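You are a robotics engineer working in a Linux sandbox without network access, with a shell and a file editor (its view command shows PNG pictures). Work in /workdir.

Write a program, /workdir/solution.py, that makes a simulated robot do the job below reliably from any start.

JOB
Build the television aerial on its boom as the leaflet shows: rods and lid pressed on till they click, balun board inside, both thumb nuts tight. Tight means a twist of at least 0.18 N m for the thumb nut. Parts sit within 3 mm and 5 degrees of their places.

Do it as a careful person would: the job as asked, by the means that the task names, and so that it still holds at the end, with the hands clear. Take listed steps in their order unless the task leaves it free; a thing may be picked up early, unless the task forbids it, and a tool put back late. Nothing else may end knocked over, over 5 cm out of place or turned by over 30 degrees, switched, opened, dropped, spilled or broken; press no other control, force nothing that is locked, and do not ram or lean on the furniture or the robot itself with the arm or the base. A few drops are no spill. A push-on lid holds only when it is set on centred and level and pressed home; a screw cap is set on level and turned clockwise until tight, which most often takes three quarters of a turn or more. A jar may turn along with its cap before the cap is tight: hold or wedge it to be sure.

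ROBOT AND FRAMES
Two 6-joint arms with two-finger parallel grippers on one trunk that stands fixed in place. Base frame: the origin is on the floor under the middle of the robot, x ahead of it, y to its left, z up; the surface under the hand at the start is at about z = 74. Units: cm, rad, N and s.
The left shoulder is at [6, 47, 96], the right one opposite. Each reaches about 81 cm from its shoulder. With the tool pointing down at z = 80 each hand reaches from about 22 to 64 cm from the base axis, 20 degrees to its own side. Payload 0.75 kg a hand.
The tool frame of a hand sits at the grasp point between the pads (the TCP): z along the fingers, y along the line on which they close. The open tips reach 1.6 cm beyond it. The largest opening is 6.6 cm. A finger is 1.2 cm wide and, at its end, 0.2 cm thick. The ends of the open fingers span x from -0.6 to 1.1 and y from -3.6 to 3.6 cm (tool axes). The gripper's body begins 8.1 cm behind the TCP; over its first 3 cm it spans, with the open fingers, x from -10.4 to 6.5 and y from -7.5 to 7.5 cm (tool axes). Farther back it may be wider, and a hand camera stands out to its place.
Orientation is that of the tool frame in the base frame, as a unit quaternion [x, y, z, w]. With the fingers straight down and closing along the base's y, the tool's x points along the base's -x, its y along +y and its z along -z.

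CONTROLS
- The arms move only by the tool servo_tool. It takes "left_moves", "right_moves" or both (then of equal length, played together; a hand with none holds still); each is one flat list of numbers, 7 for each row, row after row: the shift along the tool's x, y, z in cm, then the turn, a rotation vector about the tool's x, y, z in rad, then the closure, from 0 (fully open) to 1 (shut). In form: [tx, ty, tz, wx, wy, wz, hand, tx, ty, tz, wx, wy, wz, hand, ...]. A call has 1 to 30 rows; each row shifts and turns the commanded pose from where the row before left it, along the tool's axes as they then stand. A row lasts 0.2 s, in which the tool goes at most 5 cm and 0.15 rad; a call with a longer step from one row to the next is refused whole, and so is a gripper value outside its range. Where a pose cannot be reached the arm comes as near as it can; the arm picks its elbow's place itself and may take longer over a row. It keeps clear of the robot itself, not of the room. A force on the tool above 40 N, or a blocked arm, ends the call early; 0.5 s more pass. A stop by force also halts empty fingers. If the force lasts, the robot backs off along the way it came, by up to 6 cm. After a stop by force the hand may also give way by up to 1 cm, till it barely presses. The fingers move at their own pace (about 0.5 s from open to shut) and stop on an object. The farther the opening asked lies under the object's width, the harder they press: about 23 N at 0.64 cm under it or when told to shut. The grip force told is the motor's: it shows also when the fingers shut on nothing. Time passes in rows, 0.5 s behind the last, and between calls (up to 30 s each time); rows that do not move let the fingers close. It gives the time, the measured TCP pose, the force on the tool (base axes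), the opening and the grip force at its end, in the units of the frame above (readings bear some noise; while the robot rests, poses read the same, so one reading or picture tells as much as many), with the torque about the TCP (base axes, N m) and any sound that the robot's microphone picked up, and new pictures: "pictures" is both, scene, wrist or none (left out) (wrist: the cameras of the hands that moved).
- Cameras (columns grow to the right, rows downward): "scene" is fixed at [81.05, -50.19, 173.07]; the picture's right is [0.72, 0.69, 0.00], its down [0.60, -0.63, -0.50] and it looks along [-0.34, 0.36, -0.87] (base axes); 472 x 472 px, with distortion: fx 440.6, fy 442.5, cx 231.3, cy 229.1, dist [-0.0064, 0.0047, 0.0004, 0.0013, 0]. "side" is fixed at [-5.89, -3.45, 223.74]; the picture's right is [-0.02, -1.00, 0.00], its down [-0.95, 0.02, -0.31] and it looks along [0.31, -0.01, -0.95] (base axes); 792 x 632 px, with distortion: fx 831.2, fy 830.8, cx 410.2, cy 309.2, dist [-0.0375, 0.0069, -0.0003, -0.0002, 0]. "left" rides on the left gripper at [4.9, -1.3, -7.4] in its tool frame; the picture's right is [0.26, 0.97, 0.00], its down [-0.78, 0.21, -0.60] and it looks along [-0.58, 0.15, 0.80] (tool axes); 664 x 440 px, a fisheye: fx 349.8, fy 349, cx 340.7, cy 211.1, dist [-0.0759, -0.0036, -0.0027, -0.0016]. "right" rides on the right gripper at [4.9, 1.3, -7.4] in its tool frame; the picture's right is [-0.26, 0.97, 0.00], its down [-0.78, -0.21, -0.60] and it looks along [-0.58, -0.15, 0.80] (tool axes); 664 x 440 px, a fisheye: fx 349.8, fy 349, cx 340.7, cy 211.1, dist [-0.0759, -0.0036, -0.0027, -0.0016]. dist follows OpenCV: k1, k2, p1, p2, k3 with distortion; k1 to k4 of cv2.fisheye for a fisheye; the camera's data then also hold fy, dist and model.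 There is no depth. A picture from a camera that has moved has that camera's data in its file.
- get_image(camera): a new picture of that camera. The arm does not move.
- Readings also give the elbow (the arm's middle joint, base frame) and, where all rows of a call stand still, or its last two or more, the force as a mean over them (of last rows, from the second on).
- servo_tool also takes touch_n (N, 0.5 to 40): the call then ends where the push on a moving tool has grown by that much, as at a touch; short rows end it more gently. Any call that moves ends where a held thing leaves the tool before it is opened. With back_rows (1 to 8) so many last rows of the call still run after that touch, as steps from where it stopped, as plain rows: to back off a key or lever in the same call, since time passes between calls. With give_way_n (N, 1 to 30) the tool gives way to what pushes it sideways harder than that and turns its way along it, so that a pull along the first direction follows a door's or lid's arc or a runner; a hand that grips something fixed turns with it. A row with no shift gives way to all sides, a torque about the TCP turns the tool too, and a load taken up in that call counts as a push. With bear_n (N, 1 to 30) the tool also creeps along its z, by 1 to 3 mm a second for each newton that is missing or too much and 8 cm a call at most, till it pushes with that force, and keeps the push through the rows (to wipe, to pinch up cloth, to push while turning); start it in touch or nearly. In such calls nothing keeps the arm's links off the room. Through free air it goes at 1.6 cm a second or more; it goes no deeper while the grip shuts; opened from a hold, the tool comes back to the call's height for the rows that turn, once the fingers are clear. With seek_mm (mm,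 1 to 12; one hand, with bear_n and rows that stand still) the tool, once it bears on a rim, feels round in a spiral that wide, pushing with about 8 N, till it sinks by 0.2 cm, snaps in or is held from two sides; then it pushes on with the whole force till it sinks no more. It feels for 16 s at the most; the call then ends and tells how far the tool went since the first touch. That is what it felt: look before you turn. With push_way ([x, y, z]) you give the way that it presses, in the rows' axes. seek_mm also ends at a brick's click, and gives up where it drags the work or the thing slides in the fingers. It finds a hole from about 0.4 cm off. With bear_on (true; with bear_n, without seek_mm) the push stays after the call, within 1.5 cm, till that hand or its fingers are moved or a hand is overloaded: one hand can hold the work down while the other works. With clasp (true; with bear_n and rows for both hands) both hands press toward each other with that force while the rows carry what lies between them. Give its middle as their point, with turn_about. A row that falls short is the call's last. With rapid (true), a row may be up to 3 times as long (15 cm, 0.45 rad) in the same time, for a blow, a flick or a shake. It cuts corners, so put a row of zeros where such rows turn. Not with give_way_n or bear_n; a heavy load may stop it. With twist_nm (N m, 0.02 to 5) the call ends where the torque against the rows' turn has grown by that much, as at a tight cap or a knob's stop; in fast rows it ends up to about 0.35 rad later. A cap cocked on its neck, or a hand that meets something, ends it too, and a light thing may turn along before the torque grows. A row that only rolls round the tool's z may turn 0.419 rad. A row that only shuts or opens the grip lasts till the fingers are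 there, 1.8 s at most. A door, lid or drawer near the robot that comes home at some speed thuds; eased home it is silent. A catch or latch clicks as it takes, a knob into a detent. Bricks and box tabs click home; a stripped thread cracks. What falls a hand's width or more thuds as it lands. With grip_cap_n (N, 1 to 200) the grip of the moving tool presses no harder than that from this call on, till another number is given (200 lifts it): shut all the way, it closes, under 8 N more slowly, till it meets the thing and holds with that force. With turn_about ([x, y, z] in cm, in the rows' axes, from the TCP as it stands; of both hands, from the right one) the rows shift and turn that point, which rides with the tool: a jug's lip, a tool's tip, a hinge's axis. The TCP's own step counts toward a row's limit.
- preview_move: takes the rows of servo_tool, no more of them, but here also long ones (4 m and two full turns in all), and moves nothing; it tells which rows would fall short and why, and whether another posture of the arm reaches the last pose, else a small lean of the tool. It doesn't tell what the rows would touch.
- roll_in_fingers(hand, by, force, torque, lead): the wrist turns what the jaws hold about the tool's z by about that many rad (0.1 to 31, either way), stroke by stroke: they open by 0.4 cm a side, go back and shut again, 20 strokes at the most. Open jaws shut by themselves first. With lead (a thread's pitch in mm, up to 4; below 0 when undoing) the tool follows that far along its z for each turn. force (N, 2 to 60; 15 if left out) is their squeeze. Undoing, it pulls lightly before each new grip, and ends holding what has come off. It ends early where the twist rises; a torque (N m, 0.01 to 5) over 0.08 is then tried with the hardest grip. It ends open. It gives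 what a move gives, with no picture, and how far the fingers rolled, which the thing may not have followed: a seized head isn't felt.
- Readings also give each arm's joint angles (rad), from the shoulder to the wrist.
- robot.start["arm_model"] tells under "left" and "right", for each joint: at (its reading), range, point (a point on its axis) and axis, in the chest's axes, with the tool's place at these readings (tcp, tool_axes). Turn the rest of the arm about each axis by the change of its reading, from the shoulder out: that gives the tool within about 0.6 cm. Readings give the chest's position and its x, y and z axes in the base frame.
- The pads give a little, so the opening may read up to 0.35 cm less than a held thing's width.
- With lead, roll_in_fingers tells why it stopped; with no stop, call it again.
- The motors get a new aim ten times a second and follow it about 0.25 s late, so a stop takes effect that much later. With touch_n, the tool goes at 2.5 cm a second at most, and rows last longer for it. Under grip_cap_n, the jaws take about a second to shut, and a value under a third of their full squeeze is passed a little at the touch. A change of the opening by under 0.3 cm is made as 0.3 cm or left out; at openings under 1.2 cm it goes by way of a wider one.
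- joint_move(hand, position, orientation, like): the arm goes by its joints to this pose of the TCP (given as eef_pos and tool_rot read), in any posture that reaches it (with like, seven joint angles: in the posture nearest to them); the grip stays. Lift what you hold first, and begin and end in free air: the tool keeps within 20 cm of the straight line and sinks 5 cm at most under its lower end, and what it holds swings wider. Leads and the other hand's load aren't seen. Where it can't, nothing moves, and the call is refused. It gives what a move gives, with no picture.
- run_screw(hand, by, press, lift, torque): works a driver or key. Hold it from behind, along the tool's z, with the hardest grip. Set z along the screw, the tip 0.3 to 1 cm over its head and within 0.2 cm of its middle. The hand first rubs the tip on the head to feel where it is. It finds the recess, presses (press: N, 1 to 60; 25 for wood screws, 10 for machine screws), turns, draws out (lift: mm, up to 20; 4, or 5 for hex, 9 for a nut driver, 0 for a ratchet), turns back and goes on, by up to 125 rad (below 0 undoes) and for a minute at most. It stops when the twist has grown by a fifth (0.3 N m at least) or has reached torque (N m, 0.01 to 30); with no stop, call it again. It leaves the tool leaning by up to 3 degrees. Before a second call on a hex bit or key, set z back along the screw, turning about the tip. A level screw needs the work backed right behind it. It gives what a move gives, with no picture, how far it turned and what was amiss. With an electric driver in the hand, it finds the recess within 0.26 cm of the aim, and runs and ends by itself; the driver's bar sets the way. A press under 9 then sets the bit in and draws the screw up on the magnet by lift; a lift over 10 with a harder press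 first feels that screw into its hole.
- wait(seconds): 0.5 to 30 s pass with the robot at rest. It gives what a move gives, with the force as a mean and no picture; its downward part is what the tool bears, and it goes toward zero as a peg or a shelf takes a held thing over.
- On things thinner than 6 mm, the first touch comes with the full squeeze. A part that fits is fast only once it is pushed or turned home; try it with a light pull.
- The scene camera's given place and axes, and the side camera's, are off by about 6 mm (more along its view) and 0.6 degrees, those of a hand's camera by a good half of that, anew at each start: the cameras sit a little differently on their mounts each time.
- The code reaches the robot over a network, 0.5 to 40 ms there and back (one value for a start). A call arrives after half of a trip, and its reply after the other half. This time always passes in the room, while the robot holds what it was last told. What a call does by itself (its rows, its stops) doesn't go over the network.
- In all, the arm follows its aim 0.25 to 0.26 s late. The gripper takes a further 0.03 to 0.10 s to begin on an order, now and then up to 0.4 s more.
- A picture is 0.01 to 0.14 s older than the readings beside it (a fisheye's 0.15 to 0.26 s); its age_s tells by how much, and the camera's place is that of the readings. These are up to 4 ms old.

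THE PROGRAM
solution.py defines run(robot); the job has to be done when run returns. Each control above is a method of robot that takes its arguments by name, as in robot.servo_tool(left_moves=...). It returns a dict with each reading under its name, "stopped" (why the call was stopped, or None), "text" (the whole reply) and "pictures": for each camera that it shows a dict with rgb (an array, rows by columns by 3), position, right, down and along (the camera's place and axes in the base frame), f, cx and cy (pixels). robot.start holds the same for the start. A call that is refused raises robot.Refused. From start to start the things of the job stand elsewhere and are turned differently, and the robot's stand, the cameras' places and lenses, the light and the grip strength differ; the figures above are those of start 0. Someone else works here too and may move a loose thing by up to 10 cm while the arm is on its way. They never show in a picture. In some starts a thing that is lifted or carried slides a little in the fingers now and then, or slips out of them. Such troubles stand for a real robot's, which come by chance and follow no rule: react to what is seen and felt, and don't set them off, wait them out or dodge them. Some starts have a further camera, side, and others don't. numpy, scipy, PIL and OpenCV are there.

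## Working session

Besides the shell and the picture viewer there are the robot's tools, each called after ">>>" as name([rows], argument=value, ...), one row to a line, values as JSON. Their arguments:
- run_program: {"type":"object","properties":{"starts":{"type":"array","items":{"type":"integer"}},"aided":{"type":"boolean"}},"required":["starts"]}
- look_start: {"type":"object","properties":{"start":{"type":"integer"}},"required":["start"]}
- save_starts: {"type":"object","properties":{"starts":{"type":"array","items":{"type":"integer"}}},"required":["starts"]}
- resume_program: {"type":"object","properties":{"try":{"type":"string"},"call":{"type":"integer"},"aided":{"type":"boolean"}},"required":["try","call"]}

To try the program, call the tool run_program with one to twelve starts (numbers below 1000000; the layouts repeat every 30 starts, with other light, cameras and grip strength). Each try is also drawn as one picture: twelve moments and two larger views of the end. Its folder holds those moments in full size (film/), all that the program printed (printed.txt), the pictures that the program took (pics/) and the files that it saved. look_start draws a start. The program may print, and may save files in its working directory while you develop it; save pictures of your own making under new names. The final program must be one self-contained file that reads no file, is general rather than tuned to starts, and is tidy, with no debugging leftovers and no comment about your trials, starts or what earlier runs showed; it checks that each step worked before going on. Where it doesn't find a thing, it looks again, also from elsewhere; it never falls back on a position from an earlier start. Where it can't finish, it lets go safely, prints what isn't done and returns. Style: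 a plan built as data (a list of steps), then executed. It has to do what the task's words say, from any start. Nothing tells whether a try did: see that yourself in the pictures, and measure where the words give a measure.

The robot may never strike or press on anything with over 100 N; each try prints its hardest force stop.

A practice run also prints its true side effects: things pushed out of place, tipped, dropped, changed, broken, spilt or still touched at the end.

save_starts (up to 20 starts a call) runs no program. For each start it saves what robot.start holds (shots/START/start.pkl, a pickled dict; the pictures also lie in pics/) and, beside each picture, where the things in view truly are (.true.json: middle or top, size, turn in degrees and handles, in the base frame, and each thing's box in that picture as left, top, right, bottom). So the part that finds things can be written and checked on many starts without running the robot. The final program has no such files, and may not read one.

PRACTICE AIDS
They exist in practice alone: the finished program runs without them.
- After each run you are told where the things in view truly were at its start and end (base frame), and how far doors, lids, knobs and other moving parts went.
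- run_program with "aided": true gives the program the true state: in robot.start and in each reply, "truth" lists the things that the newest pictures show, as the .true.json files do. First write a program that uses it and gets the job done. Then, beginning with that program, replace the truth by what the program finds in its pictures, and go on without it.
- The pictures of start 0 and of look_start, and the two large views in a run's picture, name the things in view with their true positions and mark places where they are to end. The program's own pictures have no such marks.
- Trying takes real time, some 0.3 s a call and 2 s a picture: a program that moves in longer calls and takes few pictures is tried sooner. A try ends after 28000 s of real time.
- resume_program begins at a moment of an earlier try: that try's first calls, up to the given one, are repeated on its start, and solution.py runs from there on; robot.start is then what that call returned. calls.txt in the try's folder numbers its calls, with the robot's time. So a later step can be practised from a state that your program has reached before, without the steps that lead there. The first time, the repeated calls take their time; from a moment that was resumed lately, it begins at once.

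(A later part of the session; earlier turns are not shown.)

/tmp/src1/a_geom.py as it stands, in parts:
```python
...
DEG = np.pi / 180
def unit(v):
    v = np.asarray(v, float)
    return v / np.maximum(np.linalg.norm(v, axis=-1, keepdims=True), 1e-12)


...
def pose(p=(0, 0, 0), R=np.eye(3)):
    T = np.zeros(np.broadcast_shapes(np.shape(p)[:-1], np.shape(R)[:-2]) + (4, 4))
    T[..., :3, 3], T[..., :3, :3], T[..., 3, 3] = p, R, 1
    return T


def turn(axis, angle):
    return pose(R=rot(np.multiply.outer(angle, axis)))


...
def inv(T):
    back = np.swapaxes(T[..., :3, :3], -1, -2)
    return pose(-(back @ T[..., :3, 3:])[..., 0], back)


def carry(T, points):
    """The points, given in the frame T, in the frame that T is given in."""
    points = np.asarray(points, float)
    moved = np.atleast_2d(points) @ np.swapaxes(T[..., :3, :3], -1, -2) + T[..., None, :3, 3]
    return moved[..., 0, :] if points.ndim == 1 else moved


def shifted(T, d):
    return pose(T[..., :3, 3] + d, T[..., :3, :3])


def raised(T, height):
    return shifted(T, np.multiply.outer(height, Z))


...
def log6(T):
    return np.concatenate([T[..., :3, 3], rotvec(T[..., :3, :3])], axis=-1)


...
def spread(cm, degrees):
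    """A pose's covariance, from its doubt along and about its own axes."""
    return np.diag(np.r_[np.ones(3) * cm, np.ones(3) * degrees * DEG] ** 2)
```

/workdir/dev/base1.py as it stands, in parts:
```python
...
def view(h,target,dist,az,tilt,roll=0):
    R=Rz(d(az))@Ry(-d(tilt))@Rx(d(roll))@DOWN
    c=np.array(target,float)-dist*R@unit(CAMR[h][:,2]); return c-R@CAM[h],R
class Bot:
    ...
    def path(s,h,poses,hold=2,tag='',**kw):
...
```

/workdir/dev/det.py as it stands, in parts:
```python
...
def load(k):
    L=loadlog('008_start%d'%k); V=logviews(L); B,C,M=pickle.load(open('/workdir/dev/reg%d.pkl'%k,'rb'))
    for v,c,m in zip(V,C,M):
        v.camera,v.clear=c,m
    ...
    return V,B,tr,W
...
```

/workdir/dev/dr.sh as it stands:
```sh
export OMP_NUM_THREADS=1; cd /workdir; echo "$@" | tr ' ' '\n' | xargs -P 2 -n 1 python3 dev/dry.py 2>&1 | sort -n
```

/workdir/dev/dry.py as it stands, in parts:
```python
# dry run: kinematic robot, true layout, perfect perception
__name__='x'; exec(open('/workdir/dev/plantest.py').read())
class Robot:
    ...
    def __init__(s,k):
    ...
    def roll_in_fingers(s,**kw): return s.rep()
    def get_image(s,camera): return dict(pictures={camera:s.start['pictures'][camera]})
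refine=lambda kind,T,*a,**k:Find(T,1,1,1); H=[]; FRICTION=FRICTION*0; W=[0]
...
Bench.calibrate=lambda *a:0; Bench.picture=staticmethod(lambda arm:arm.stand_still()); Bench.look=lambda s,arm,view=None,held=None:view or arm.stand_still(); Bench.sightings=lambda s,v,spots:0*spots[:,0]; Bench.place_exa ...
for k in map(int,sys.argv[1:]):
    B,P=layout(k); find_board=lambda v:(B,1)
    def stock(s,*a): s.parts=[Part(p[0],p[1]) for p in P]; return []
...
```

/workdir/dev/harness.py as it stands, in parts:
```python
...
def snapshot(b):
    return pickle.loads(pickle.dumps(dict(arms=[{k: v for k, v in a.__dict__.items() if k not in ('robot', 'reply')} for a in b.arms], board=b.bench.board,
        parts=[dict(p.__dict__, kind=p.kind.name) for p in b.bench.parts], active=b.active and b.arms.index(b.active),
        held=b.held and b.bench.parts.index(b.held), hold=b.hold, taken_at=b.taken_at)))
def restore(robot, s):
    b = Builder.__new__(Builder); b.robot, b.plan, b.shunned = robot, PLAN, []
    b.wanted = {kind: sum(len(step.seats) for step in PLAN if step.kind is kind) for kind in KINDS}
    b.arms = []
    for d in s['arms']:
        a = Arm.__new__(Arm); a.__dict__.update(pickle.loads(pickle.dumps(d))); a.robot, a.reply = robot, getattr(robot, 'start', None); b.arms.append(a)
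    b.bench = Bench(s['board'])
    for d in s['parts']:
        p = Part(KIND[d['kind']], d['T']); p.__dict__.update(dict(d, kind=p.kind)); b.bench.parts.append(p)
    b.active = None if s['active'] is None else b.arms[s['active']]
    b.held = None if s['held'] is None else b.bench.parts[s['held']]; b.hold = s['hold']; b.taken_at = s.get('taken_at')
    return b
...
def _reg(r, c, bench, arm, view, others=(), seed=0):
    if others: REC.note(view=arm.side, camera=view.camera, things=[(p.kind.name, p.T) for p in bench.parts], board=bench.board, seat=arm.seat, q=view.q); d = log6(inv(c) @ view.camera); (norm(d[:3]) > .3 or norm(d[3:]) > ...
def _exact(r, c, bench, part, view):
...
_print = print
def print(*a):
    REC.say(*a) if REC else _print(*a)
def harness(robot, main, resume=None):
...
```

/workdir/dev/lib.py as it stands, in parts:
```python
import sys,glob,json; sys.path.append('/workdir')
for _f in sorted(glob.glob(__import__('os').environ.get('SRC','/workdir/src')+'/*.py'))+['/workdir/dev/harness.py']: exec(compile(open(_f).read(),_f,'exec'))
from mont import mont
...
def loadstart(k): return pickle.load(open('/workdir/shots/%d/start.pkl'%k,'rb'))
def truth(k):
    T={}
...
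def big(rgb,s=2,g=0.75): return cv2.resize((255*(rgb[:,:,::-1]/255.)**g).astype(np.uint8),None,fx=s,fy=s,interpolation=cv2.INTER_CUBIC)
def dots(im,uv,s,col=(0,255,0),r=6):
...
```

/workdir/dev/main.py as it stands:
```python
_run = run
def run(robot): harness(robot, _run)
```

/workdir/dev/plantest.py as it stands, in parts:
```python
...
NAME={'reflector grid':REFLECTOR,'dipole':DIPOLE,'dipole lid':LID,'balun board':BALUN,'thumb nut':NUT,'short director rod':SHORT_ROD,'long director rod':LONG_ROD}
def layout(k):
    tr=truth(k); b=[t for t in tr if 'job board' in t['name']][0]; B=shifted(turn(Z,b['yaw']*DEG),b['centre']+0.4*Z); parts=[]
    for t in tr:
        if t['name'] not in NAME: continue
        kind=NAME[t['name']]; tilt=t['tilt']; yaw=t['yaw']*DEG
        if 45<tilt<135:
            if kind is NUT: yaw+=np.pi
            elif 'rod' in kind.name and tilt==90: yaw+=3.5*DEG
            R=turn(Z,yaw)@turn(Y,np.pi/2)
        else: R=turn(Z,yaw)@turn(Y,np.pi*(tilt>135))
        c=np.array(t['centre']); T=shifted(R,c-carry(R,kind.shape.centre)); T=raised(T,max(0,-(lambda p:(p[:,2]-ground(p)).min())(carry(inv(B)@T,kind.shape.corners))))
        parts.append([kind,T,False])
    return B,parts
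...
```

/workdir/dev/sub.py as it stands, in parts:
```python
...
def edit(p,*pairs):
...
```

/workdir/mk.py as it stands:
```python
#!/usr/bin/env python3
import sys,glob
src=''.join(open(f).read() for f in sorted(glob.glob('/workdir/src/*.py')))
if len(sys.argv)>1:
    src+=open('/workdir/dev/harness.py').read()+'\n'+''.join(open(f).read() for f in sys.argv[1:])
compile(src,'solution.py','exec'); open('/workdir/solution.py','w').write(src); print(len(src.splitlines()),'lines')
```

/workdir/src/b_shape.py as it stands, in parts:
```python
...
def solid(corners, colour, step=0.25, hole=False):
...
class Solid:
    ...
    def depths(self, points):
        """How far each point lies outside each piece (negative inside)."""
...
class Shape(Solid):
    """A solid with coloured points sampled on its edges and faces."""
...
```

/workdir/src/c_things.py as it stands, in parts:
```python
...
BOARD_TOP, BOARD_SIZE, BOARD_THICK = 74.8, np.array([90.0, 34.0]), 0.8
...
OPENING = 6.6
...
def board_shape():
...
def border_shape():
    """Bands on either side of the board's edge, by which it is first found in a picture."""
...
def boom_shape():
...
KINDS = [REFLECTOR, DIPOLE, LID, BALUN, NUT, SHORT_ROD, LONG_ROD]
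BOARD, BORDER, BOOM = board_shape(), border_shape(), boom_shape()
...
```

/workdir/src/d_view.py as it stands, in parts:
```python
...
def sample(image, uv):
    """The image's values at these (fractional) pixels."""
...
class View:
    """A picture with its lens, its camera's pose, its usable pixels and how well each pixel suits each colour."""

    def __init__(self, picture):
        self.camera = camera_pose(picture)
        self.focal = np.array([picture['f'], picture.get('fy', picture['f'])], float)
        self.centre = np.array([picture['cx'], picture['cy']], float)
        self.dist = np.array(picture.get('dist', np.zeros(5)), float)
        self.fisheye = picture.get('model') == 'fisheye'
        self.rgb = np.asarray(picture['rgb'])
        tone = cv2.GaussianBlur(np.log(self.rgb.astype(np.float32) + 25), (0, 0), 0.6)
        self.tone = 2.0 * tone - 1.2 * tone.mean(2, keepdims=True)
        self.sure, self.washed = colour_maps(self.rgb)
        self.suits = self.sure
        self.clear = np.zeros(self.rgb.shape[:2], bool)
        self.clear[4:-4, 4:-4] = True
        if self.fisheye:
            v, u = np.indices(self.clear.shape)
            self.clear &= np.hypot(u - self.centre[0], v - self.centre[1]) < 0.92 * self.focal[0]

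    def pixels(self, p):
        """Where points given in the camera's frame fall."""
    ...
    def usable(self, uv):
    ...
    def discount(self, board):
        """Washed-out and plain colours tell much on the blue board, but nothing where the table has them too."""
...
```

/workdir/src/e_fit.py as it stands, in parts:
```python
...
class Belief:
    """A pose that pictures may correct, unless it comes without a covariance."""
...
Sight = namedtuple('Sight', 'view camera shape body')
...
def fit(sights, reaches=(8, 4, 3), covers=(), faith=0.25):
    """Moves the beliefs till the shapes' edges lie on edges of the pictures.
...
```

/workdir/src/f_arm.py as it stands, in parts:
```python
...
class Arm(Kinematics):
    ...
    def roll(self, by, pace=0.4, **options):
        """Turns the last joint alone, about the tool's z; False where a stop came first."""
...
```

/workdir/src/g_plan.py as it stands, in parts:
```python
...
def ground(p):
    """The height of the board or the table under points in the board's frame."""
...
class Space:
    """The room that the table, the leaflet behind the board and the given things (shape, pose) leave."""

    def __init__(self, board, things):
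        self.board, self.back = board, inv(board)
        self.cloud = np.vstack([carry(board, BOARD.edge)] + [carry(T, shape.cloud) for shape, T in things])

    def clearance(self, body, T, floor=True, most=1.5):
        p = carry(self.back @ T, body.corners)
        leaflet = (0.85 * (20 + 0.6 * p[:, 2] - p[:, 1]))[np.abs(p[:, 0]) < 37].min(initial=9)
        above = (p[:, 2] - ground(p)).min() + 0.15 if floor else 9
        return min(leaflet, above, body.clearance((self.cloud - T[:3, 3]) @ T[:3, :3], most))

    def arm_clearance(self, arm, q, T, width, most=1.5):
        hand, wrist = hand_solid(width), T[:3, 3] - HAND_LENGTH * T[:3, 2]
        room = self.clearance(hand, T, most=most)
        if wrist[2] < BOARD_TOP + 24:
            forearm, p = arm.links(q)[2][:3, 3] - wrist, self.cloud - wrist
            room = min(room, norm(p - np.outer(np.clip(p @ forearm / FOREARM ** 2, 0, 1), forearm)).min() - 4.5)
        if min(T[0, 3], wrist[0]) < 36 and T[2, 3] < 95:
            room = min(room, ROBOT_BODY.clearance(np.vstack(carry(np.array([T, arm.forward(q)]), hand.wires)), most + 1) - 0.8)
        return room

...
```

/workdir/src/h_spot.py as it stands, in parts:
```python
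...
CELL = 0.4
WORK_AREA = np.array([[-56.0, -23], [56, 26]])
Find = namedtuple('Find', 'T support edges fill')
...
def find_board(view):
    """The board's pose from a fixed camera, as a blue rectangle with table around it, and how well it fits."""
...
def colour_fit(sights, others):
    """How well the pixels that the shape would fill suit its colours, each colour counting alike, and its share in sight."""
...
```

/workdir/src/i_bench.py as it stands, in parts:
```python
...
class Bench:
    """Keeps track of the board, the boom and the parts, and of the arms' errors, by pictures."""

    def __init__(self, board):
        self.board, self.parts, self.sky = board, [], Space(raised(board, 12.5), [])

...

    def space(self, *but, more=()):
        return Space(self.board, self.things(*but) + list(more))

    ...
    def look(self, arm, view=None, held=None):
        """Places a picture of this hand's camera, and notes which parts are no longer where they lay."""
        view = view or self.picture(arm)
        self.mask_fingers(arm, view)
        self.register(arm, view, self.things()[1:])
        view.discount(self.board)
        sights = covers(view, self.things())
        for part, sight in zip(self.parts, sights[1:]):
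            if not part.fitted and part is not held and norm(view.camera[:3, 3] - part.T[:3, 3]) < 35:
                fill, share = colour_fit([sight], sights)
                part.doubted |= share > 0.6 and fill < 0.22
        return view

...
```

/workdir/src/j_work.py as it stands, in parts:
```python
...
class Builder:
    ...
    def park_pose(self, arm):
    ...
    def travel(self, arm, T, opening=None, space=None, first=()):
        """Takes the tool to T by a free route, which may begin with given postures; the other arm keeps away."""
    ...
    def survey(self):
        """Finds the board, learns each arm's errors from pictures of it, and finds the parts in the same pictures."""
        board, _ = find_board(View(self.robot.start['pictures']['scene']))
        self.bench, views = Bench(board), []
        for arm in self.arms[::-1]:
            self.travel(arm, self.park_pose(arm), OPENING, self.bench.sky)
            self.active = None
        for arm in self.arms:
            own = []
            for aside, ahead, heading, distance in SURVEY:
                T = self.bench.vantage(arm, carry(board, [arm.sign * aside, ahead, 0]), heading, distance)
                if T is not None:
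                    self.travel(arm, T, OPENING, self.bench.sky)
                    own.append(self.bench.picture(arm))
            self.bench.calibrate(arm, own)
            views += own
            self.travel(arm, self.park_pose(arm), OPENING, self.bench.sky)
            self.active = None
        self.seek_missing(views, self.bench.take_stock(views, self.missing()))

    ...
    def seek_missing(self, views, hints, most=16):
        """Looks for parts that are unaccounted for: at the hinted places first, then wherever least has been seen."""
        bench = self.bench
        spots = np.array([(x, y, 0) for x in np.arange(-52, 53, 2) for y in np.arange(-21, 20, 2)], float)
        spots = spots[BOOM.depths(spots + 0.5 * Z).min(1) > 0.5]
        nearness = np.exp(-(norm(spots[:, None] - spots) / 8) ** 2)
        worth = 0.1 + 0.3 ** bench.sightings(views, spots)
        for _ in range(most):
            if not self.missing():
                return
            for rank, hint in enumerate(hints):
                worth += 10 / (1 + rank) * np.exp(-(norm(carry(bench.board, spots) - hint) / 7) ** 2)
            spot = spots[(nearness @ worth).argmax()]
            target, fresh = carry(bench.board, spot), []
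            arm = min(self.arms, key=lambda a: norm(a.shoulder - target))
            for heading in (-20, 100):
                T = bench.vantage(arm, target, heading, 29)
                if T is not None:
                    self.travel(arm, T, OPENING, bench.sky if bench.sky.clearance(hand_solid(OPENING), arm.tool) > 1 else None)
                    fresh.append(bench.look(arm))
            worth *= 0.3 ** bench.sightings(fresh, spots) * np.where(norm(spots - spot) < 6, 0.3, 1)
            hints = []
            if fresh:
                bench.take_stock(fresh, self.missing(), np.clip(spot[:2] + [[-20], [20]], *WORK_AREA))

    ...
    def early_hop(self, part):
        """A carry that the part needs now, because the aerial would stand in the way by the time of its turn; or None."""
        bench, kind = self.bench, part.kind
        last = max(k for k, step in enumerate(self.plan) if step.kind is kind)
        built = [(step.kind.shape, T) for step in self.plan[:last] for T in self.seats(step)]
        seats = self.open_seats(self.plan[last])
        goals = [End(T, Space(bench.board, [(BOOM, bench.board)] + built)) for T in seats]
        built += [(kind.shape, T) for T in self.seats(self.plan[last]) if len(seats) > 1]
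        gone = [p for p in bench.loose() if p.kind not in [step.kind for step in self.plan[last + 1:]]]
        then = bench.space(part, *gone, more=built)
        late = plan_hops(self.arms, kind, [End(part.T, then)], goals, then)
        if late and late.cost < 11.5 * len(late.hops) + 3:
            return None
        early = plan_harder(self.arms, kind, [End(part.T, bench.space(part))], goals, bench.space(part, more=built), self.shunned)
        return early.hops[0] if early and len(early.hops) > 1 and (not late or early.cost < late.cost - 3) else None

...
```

View /workdir/pics/m.png

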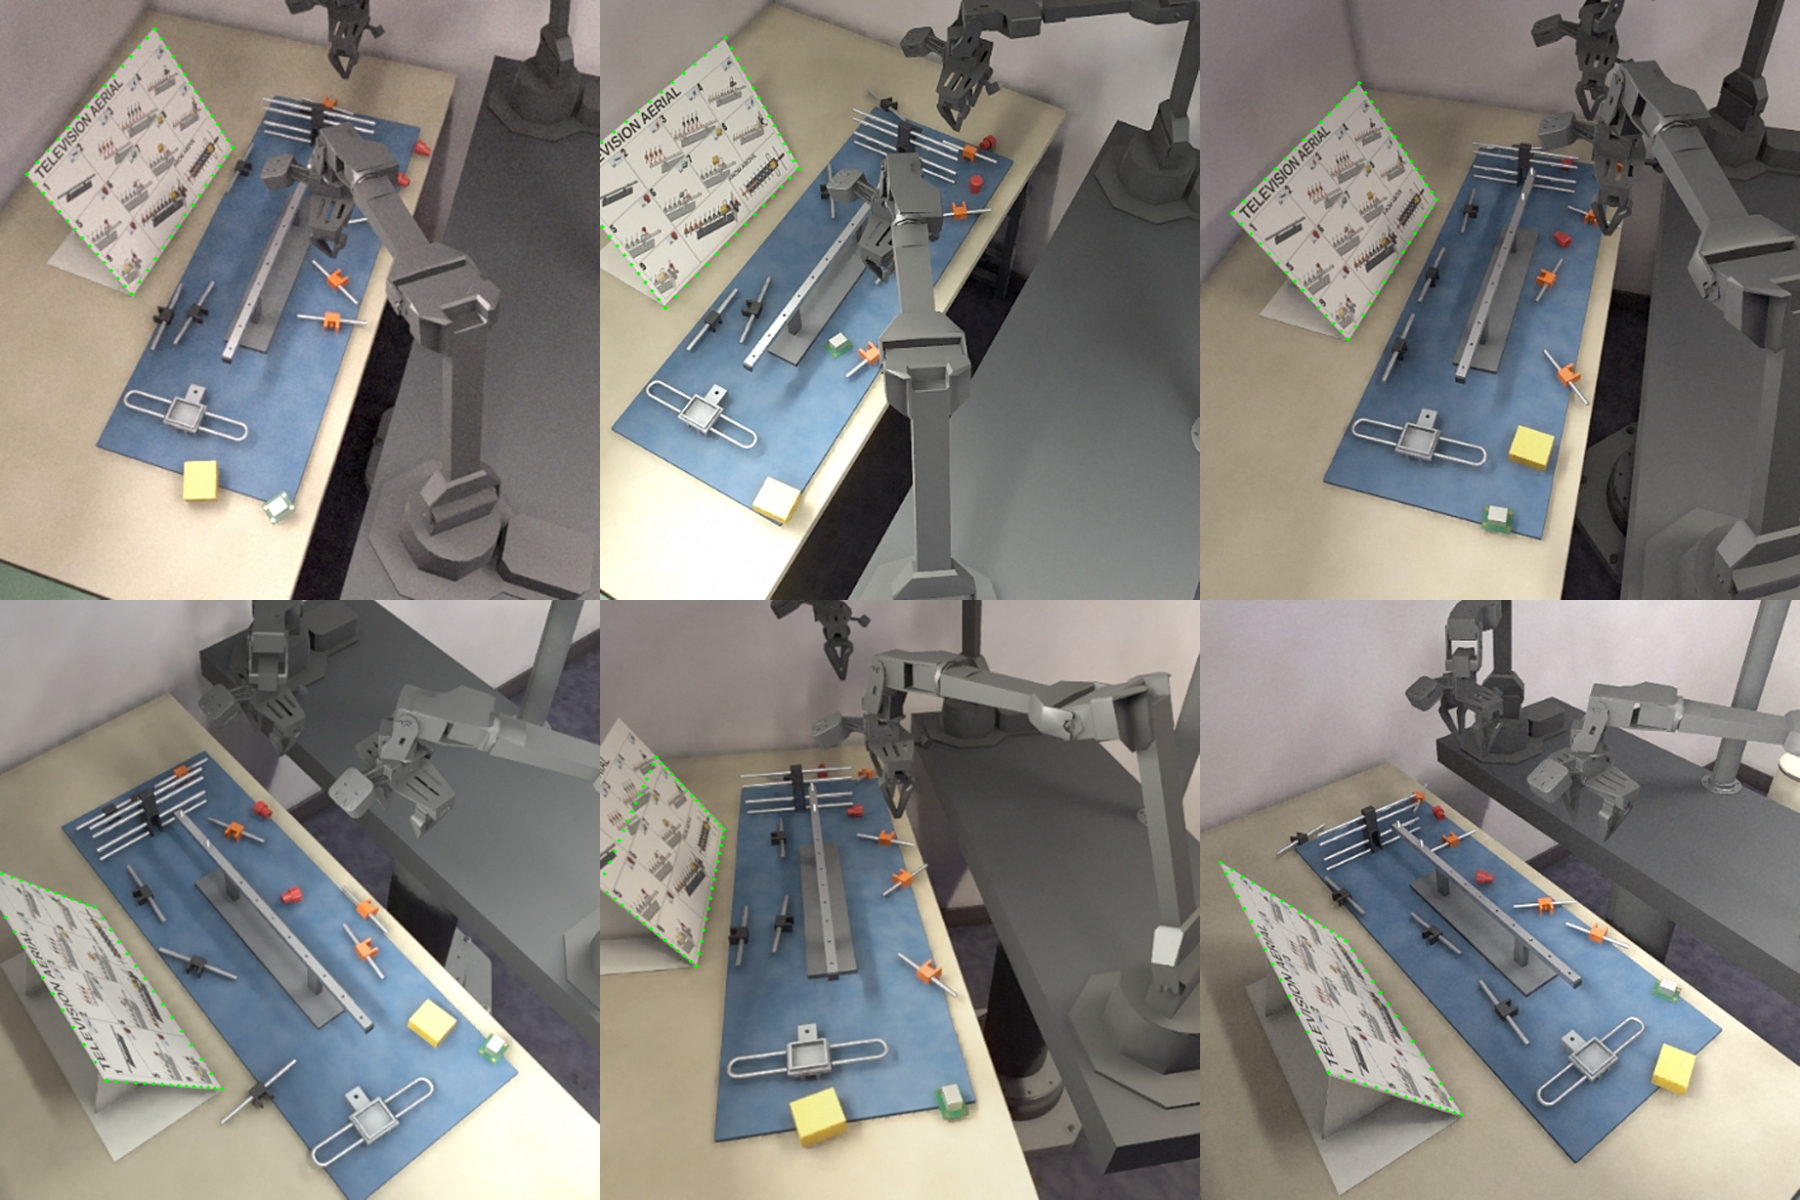

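```bash
cd /workdir; export OMP_NUM_THREADS=1; cat dev/sub.py; cat > /tmp/e.py <<'EOF'
import sys; sys.path.append('/workdir/dev'); from sub import edit
edit('c', ("OPENING = 6.6\n", "OPENING = 6.6\nLEAFLET_WIDTH, LEAFLET_SLOPE = 42.3, np.array([0, 15.0, 26.0])\n"),
 ("def rod_shape(length, colour):", '''def leaflet_shape():
    """The leaflet with its prop and a little room around them; the origin is the middle of its lower edge."""
    side = [-0.6 * Y, LEAFLET_SLOPE + [0, -0.3, 0.6], LEAFLET_SLOPE + Y, (LEAFLET_SLOPE[1] + 2) * Y]
    return Shape([solid([p + s * (LEAFLET_WIDTH / 2 + 0.8) * X for p in side for s in (-1, 1)], 'grey', 1.0)])


def rod_shape(length, colour):'''),
 ("BOARD, BORDER, BOOM = board_shape(), border_shape(), boom_shape()", "BOARD, BORDER, BOOM, LEAFLET = board_shape(), border_shape(), boom_shape(), leaflet_shape()"))
edit('h', ("def covers(view, things):", '''def find_leaflet(view, board):
    """The pose of the leaflet behind the board, as a leaning sheet that is whiter than its surroundings, and how well it fits."""
    tone = cv2.GaussianBlur(np.log(view.rgb[:, :, 2].astype(np.float32) + 10), (0, 0), 0.8)
    corners = np.array([s * LEAFLET_WIDTH / 2 * X + up * LEAFLET_SLOPE for s, up in ((-1, 0), (1, 0), (1, 1), (-1, 1))])
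    outline = np.linspace(corners, np.roll(corners, 1, 0), 14)[1:-1].reshape(-1, 3)

    def best_of(trials):
        poses = board @ shifted(turn(Z, trials[:, 2] * DEG), trials * [1, 1, 0] - BOARD_THICK * Z)
        uv = view.pixels(carry(inv(view.camera) @ poses, outline))
        inward = 1.5 * unit(view.pixels(carry(inv(view.camera) @ poses, 0.98 * outline + 0.01 * LEAFLET_SLOPE)) - uv)
        score = (np.clip(sample(tone, uv + inward) - sample(tone, uv - inward), -0.05, 0.15) * view.usable(uv)).mean(1)
        return trials[score.argmax()], poses[score.argmax()], score.max()

    rough = [best_of(np.array(list(itertools.product(np.arange(-20, 20, 0.7), np.arange(18, 30, 0.5), [yaw]))))[0]
             for yaw in np.arange(-15, 16, 1.5)]
    nudges = np.array(list(itertools.product([0, -0.3, 0.3], [0, -0.2, 0.2], [0, -0.6, 0.6])))
    return best_of(np.concatenate([trial + nudges for trial in rough]))[1:]


def covers(view, things):'''))
EOF
python3 /tmp/e.py; cat > /tmp/l.py <<'EOF'
__name__='x'; exec(open('/workdir/dev/plantest.py').read())
ims=[]; print(len(LEAFLET.cloud),len(BOOM.cloud),[len(k.shape.cloud) for k in KINDS])
for k in range(30):
    S=loadstart(k); v=View(S['pictures']['scene']); B,_=find_board(v); t=time.time(); L,s=find_leaflet(v,B); d=log6(inv(B)@L); print(k,d[:2].round(1),round(d[5]/DEG,1),'%.3f'%s,end=' | ')
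    im=big(v.rgb,.64); dots(im,v.pixels(carry(inv(v.camera)@L,LEAFLET.edge)),.64,r=5); cv2.putText(im,str(k),(2,20),0,.6,(0,0,255),2); ims.append(cv2.resize(im,(300,300)))
print(time.time()-t)
cv2.imwrite('pics/m.png',np.vstack([np.hstack(ims[i:i+6]) for i in range(0,30,6)]))
EOF
python3 /tmp/l.py
```

```text
def sub(f,*pairs):
    f='/workdir/'+(f if '/' in f else 'src/'+f); s=open(f).read()
    for a,b in zip(pairs[::2],pairs[1::2]):
        assert a in s,(f,a); s=s.replace(a,b)
    open(f,'w').write(s)
def between(f,a,b,new):
    f='/workdir/'+(f if '/' in f else 'src/'+f); s=open(f).read(); i=s.index(a); j=s.index(b,i) if b else len(s)
    open(f,'w').write(s[:i]+new+s[j:])

def edit(p,*pairs):
    p=__import__('glob').glob('/workdir/src/%s_*.py'%p)[0] if len(p)==1 else p
    s=open(p).read()
    for a,b in pairs:
        if isinstance(a,tuple):
            i=s.index(a[0]); j=s.index(a[1],i) if a[1] else len(s); s=s[:i]+b+s[j:]
        else:
            assert s.count(a)==1,(p,a,s.count(a)); s=s.replace(a,b)
    open(p,'w').write(s)
2010 1570 [1827, 1127, 568, 217, 207, 364, 388]Traceback (most recent call last):
  File "/tmp/l.py", line 4, in <module>
    S=loadstart(k); v=View(S['pictures']['scene']); B,_=find_board(v); t=time.time(); L,s=find_leaflet(v,B); d=log6(inv(B)@L); print(k,d[:2].round(1),round(d[5]/DEG,1),'%.3f'%s,end=' | ')
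                                                                                                                               ~~~~~^^^^^^^^^^^^^^^^^^^^^^^^^^^^^^^^^^^^^^^^^^^^^^^^^^^^^^^
TypeError: print() got an unexpected keyword argument 'end'
```

View /workdir/pics/m.png

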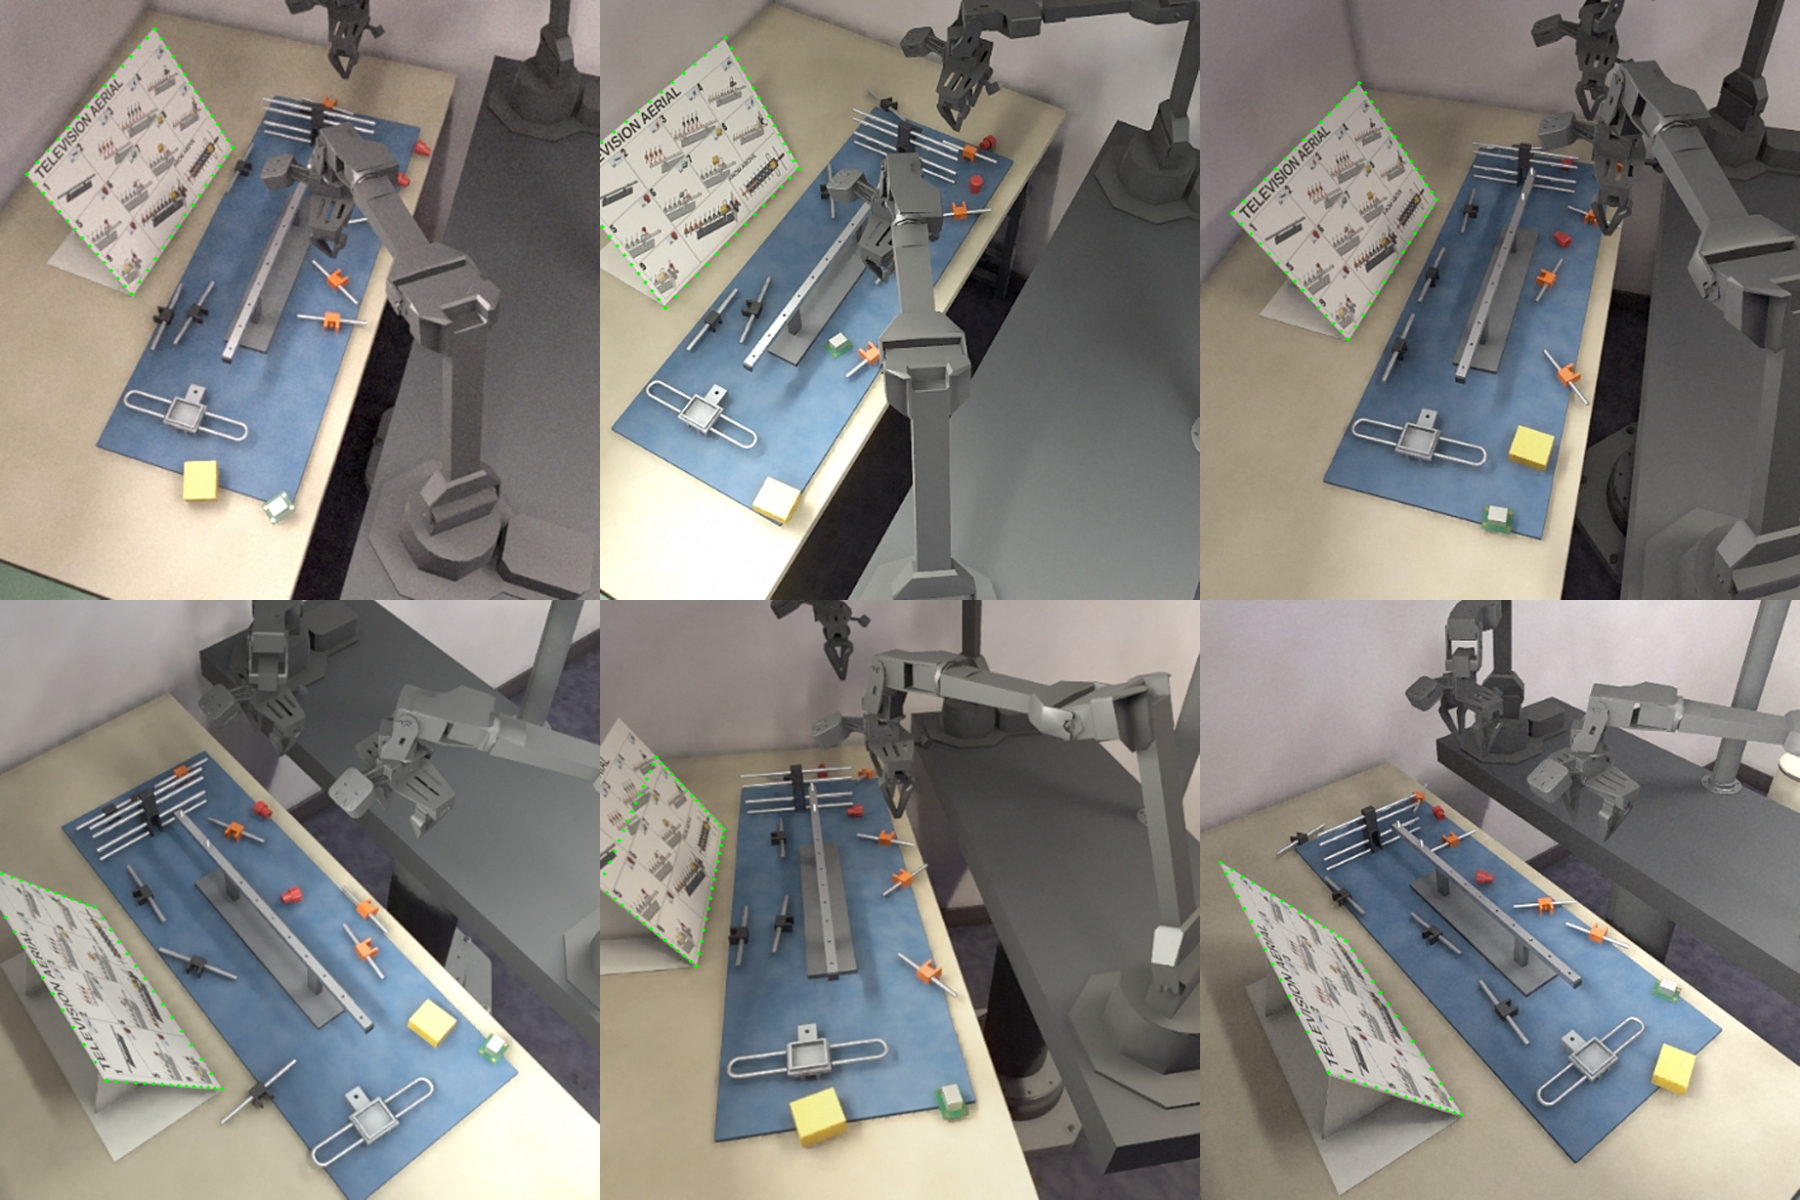

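```bash
cd /workdir; export OMP_NUM_THREADS=1; sed -i 's/print(k,d/_print(k,d/' /tmp/l.py; python3 /tmp/l.py && python3 -c "
import cv2; im=cv2.imread('/workdir/pics/m.png'); cv2.imwrite('/workdir/pics/m.png',cv2.resize(im,None,fx=.9,fy=.9,interpolation=cv2.INTER_AREA))"
```

```text
2010 1570 [1827, 1127, 568, 217, 207, 364, 388]
0 [-7.  20.3] 0.9 0.100 | 1 [-13.   21.5] -4.5 0.150 | 2 [ 6.2 23.2] -4.5 0.147 | 3 [-1.4 23. ] 9.0 0.109 | 4 [ 4.9 22.3] 0.9 0.130 | 5 [-2.8 22.5] 5.4 0.147 | 6 [ 0.6 23.8] -3.6 0.125 | 7 [-3.2 21.7] -6.6 0.140 | 8 [-1.8 23.3] 4.5 0.096 | 9 [ 2.4 21.8] -1.5 0.129 | 10 [-0.  21.5] -2.1 0.124 | 11 [ 7.3 21.2] 3.6 0.119 | 12 [ 7.3 22.5] 5.1 0.150 | 13 [-7.1 20.7] -0.9 0.150 | 14 [ 8.7 21.3] -2.4 0.109 | 15 [ 1.  23.7] -5.4 0.100 | 16 [ 3.1 22.7] 10.5 0.147 | 17 [ 2.4 23.3] -3.9 0.149 | 18 [-4.6 23.2] -8.1 0.133 | 19 [ 3.1 21.5] -6.9 0.097 | 20 [ 8.7 22.5] 7.5 0.095 | 21 [10.1 22. ] -3.9 0.094 | 22 [ 8.7 22. ] 5.4 0.149 | 23 [-6.4 21.5] -0.9 0.129 | 24 [ 1.7 20.5] -2.4 0.107 | 25 [ 1.4 21.8] 5.4 0.110 | 26 [-8.4 23.3] -4.5 0.135 | 27 [ 7.3 22.2] -1.5 0.108 | 28 [-5.3 21. ] 1.5 0.116 | 29 [ 2.1 23.8] -0.6 0.129 | 0.251082181930542
```

View /workdir/pics/m.png

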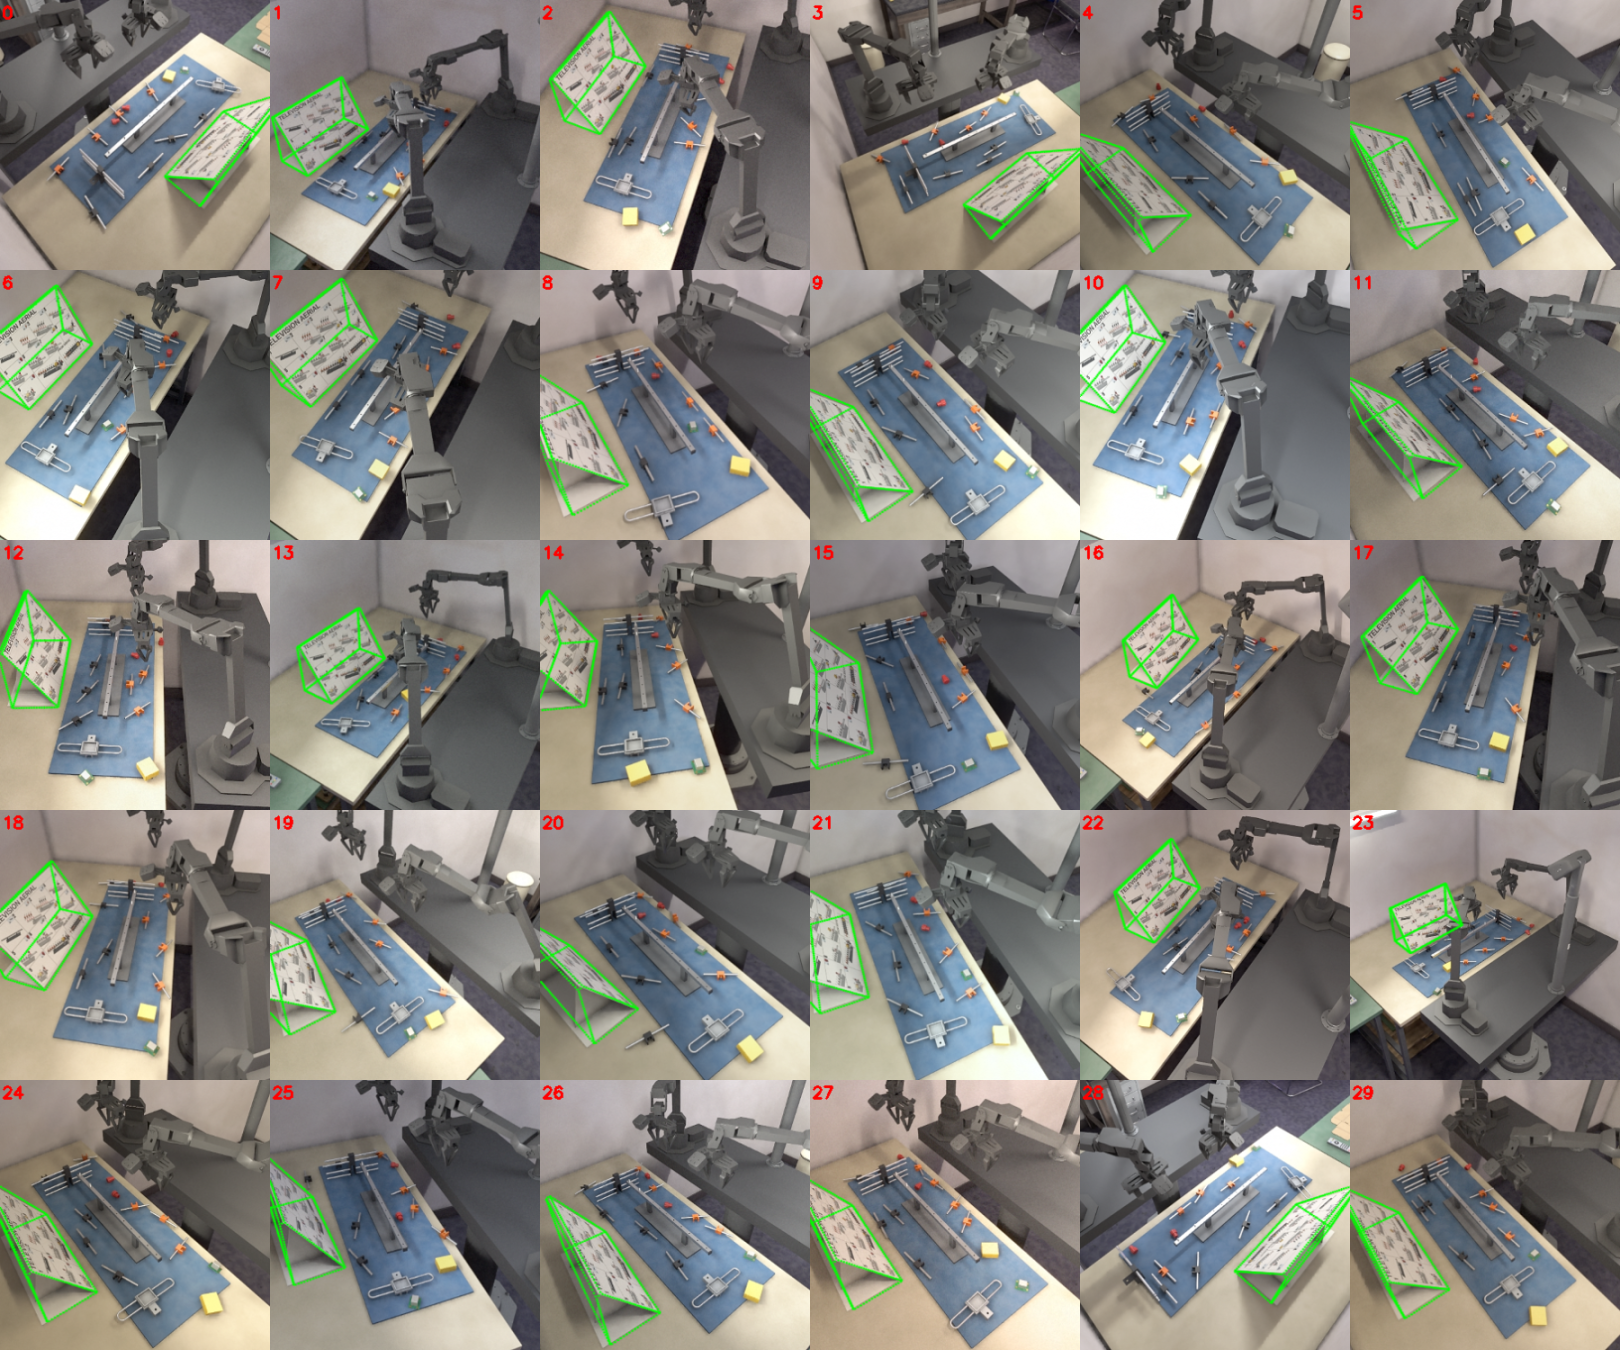

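```bash
cd /workdir; export OMP_NUM_THREADS=1; cat > /tmp/e.py <<'EOF'
import sys; sys.path.append('/workdir/dev'); from sub import edit
edit('g', ('"""The room that the table, the leaflet behind the board and the given things (shape, pose) leave."""','"""The room that the table, the board and the given things (shape, pose) leave."""'),
 (("        p = carry(self.back @ T, body.corners)\n        leaflet","    def arm_clearance"), '''        p = carry(self.back @ T, body.corners)
        above = (p[:, 2] - ground(p)).min() + 0.15 if floor else most
        return min(above, body.clearance((self.cloud - T[:3, 3]) @ T[:3, :3], most))

'''))
edit('h', ("np.array([[-56.0, -23], [56, 26]])","np.array([[-56.0, -23], [56, 29]])"))
edit('i', (("    def __init__(self, board):","    def space("), '''    def __init__(self, picture):
        view = View(picture)
        self.board, blueness = find_board(view)
        leaflet, contrast = find_leaflet(view, self.board)
        self.certainty = min(blueness / 0.25, contrast / 0.07)
        self.fixtures, self.parts = [(BOOM, self.board), (LEAFLET, leaflet)], []
        self.sky = Space(raised(self.board, 12.5), [(LEAFLET, raised(leaflet, 8))])

    def things(self, *but):
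        return self.fixtures + [(p.kind.shape, p.T) for p in self.parts if p not in but]

'''), ("zip(self.parts, sights[1:])","zip(self.parts, sights[len(self.fixtures):])"))
edit('j', (("        board, _ = find_board(View(","        for arm in self.arms:\n            own = []"), '''        self.bench, views = Bench(self.robot.start['pictures']['scene']), []
        for arm in self.arms[::-1]:
            self.travel(arm, self.park_pose(arm), OPENING, self.bench.sky)
            self.active = None
        for camera in ('scene', 'side'):
            if self.bench.certainty < 1 and camera in self.robot.start['pictures']:
                other = Bench(self.robot.get_image(camera=camera)['pictures'][camera])
                self.bench = max(self.bench, other, key=lambda bench: bench.certainty)
'''), ("carry(board, [arm.sign * aside","carry(self.bench.board, [arm.sign * aside"),
 ('''np.arange(-21, 20, 2)], float)
        spots = spots[BOOM.depths(spots + 0.5 * Z).min(1) > 0.5]
''','''np.arange(-21, 26, 2)], float)
        for shape, T in bench.fixtures:
            spots = spots[shape.depths(carry(inv(T) @ bench.board, spots + 0.5 * Z)).min(1) > 0.5]
'''), ("Space(bench.board, [(BOOM, bench.board)] + built)","Space(bench.board, bench.fixtures + built)"))
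edit('dev/harness.py', ("board=b.bench.board,\n","board=b.bench.board, leaflet=b.bench.fixtures[1][1],\n"),
 ("    b.bench = Bench(s['board'])\n","    b.bench = make_bench(s['board'], s.get('leaflet'))\n"),
 ("def restore(robot, s):","""def make_bench(board, leaflet=None):
    b = Bench.__new__(Bench); leaflet = board @ pose([0, 22, -.8]) if leaflet is None else leaflet
    b.board, b.parts, b.certainty, b.fixtures, b.sky = board, [], 1, [(BOOM, board), (LEAFLET, leaflet)], Space(raised(board, 12.5), [(LEAFLET, raised(leaflet, 8))])
    return b
def restore(robot, s):"""), ("board=bench.board, seat","board=bench.board, leaflet=bench.fixtures[1][1], seat"))
edit('dev/dry.py', ("B,P=layout(k); find_board=lambda v:(B,1)","B,P=layout(k); B0=_fb(View(loadstart(k)['pictures']['scene']))[0]; find_board=lambda v:(B,1); find_leaflet=lambda v,b:(B@inv(B0)@_fl(v,B0)[0],1)"),
 ("for k in map(int,sys.argv[1:]):","_fb,_fl=find_board,find_leaflet\nfor k in map(int,sys.argv[1:]):"))
edit('dev/plantest.py', ("            elif 'rod' in kind.name and tilt==90: yaw+=3.5*DEG\n","            elif 'rod' in kind.name: yaw=YAWS.get((k%30,tuple(t['centre'])),yaw)\n"),
 ("def layout(k):","YAWS=pickle.load(open('/workdir/dev/yaws.pkl','rb')) if os.path.exists('/workdir/dev/yaws.pkl') else {}\ndef layout(k):"))
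EOF
python3 /tmp/e.py; grep -n "Bench(" dev/*.py; cat > /tmp/l.py <<'EOF'
__name__='x'; exec(open('/workdir/dev/plantest.py').read())
out={}
for k in range(30):
    S=loadstart(k); B,P=layout(k); V=[]
    for c in ('scene','side'):
        if c in S['pictures']:
            v=View(S['pictures'][c]); cam=Belief(v.camera,spread(1,.8)); fit([Sight(v,cam,BOARD,Belief(B)),Sight(v,cam,BOOM,Belief(B))],(10,6,4,3)); v.camera=cam.T; v.discount(B); V.append(v)
    _print(k,'%.2f'%find_board(View(S['pictures']['scene']))[1],end=' ')
    for t in truth(k):
        if 'rod' in t['name'] and 45<t['tilt']<135:
            kind=NAME[t['name']]; yaws=t['yaw']*DEG+np.arange(0,360,3)*DEG; R=turn(Z,yaws)@turn(Y,np.pi/2); T=shifted(R,np.array(t['centre'])-carry(R,kind.shape.centre))
            sc=np.array([sum(colour_fit([Sight(v,Belief(v.camera),kind.shape,Belief(x))],[])[0] for v in V) for x in T]); i=sc.argmax(); d=(i*3+180)%360-180
            good=sc[i]>sc[[0,1,2]].max()+.06*len(V); out[k,tuple(t['centre'])]=yaws[i] if good else yaws[1]
            if good: _print('%s%s:%d(%.2f>%.2f)'%(t['name'][0],t['centre'][:2],d,sc[i]/len(V),sc[:3].max()/len(V)),end=' ')
    _print()
pickle.dump(out,open('dev/yaws.pkl','wb'))
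EOF
python3 /tmp/l.py
```

```text
dev/det2.py:4:    L=loadlog(run); S=L[0]['r']; B,sc=find_board(View(S['pictures']['scene'])); bench=Bench(B); views=[]
dev/replay.py:16:        bench = Bench(last[s]['board']); bench.parts = [Part(KIND[k], T) for k, T in last[s]['things']]
0 0.54 
1 0.29 s[27.5, 3.7]:-171(0.57>0.41) 
2 0.36 s[50.0, -42.3]:66(0.54>0.36) 
3 0.52 s[32.7, -58.8]:-147(0.76>0.51) 
4 0.54 
5 0.55 s[30.9, -53.1]:99(0.60>0.54) 
6 0.35 l[65.2, -48.8]:156(0.66>0.45) 
7 0.38 l[64.7, -54.0]:174(0.70>0.50) 
8 0.52 
9 0.56 s[28.2, 9.3]:-180(0.84>0.55) l[63.9, 25.8]:-87(0.71>0.53) 
10 0.42 s[33.0, -42.0]:54(0.81>0.44) l[67.2, -22.5]:-90(0.78>0.60) 
11 0.60 l[57.9, -42.6]:27(0.73>0.49) 
12 0.42 
13 0.30 s[30.3, -28.5]:27(0.80>0.52) s[33.2, -53.1]:96(0.66>0.54) 
14 0.54 s[30.6, 0.1]:27(0.78>0.51) s[32.2, -43.5]:-129(0.67>0.45) l[50.8, -44.2]:144(0.64>0.48) 
15 0.60 s[27.6, -18.6]:-171(0.47>0.38) l[68.1, 28.8]:-90(0.71>0.55) 
16 0.26 s[27.6, 0.8]:-180(0.81>0.52) l[67.0, 27.2]:90(0.60>0.41) 
17 0.56 s[29.0, -45.9]:102(0.53>0.37) 
18 0.46 s[29.7, 13.1]:33(0.75>0.59) s[29.9, -6.8]:-6(0.80>0.74) s[30.4, -43.3]:21(0.75>0.63) 
19 0.58 s[29.5, -26.1]:-66(0.76>0.46) s[29.2, -55.8]:174(0.47>0.39) l[64.2, 14.2]:87(0.75>0.57) 
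20 0.57 l[68.4, 27.3]:-90(0.77>0.58) 
21 0.53 s[32.1, -47.9]:-45(0.70>0.48) 
22 0.27 s[37.4, -52.6]:-96(0.81>0.52) 
23 0.37 s[41.5, -44.1]:-171(0.70>0.53) 
24 0.52 s[28.0, 2.3]:-165(0.72>0.50) 
25 0.64 
26 0.57 s[30.5, -50.7]:24(0.76>0.56) l[62.7, -29.8]:-57(0.84>0.55) l[60.8, -54.2]:-162(0.74>0.56) 
27 0.41 s[30.8, -40.6]:30(0.80>0.49) 
28 0.61 
29 0.45 
```

```bash
cd /workdir; export OMP_NUM_THREADS=1; sed -i "s/B,sc=find_board(View(S\['pictures'\]\['scene'\])); bench=Bench(B)/bench=Bench(S['pictures']['scene']); B=bench.board/" dev/det2.py; sed -i "s/bench = Bench(last\[s\]\['board'\])/bench = make_bench(last[s]['board'], last[s].get('leaflet'))/" dev/replay.py; sed -i 's#blueness / 0.25#blueness / 0.2#' src/i_bench.py; time sh dev/dr.sh 10 16
```

```text
10 sim 1046 cpu 104 35 sL00 sL54 sL00* sL00 sL54 sL00* sR11 sL54 sL00* sR11 sL54 sL00* lL00* lR54 lR22* lR11m lR54 lR33* lR33ms-24 lR54 lR44* dL22 dR00* tR00 tL45 tL11 tR00* bL11 bR00* lL11 lR00* rR00* tR54 tR54 tR00* []
16 sim 1006 cpu 94 33 lL22m lL11ms24 sR45 sL00* sR45 sL00* sL00 sL54 sL00* sR00 sR45 sL00* lR11* lL45 lL00* lL54 lL11* lR22 lR54 lR00 lR33* dL22 dR00* tR00 tR54 tR00* bL11 bR00* lL11 lR00* rR00* tR45 tR00* []
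real	1m45.406s
user	2m59.596s
sys	0m16.814s
```

```bash
cd /workdir; export OMP_NUM_THREADS=1; rm -rf /tmp/src2; cp -r src /tmp/src2; (SRC=/tmp/src2 nohup nice -n 19 sh -c 'for k in 15 20 21 22 23 24 25 26 28 29 9 19 0 1 2 3 4 5 6 7 8 11 12 13 14 17 18 27; do python3 dev/dry.py $k; done' > /tmp/dry2.txt 2>&1 &) ; ./mk.py dev/main.py; wc -l solution.py
```

```text
2123 lines
2123 solution.py
```

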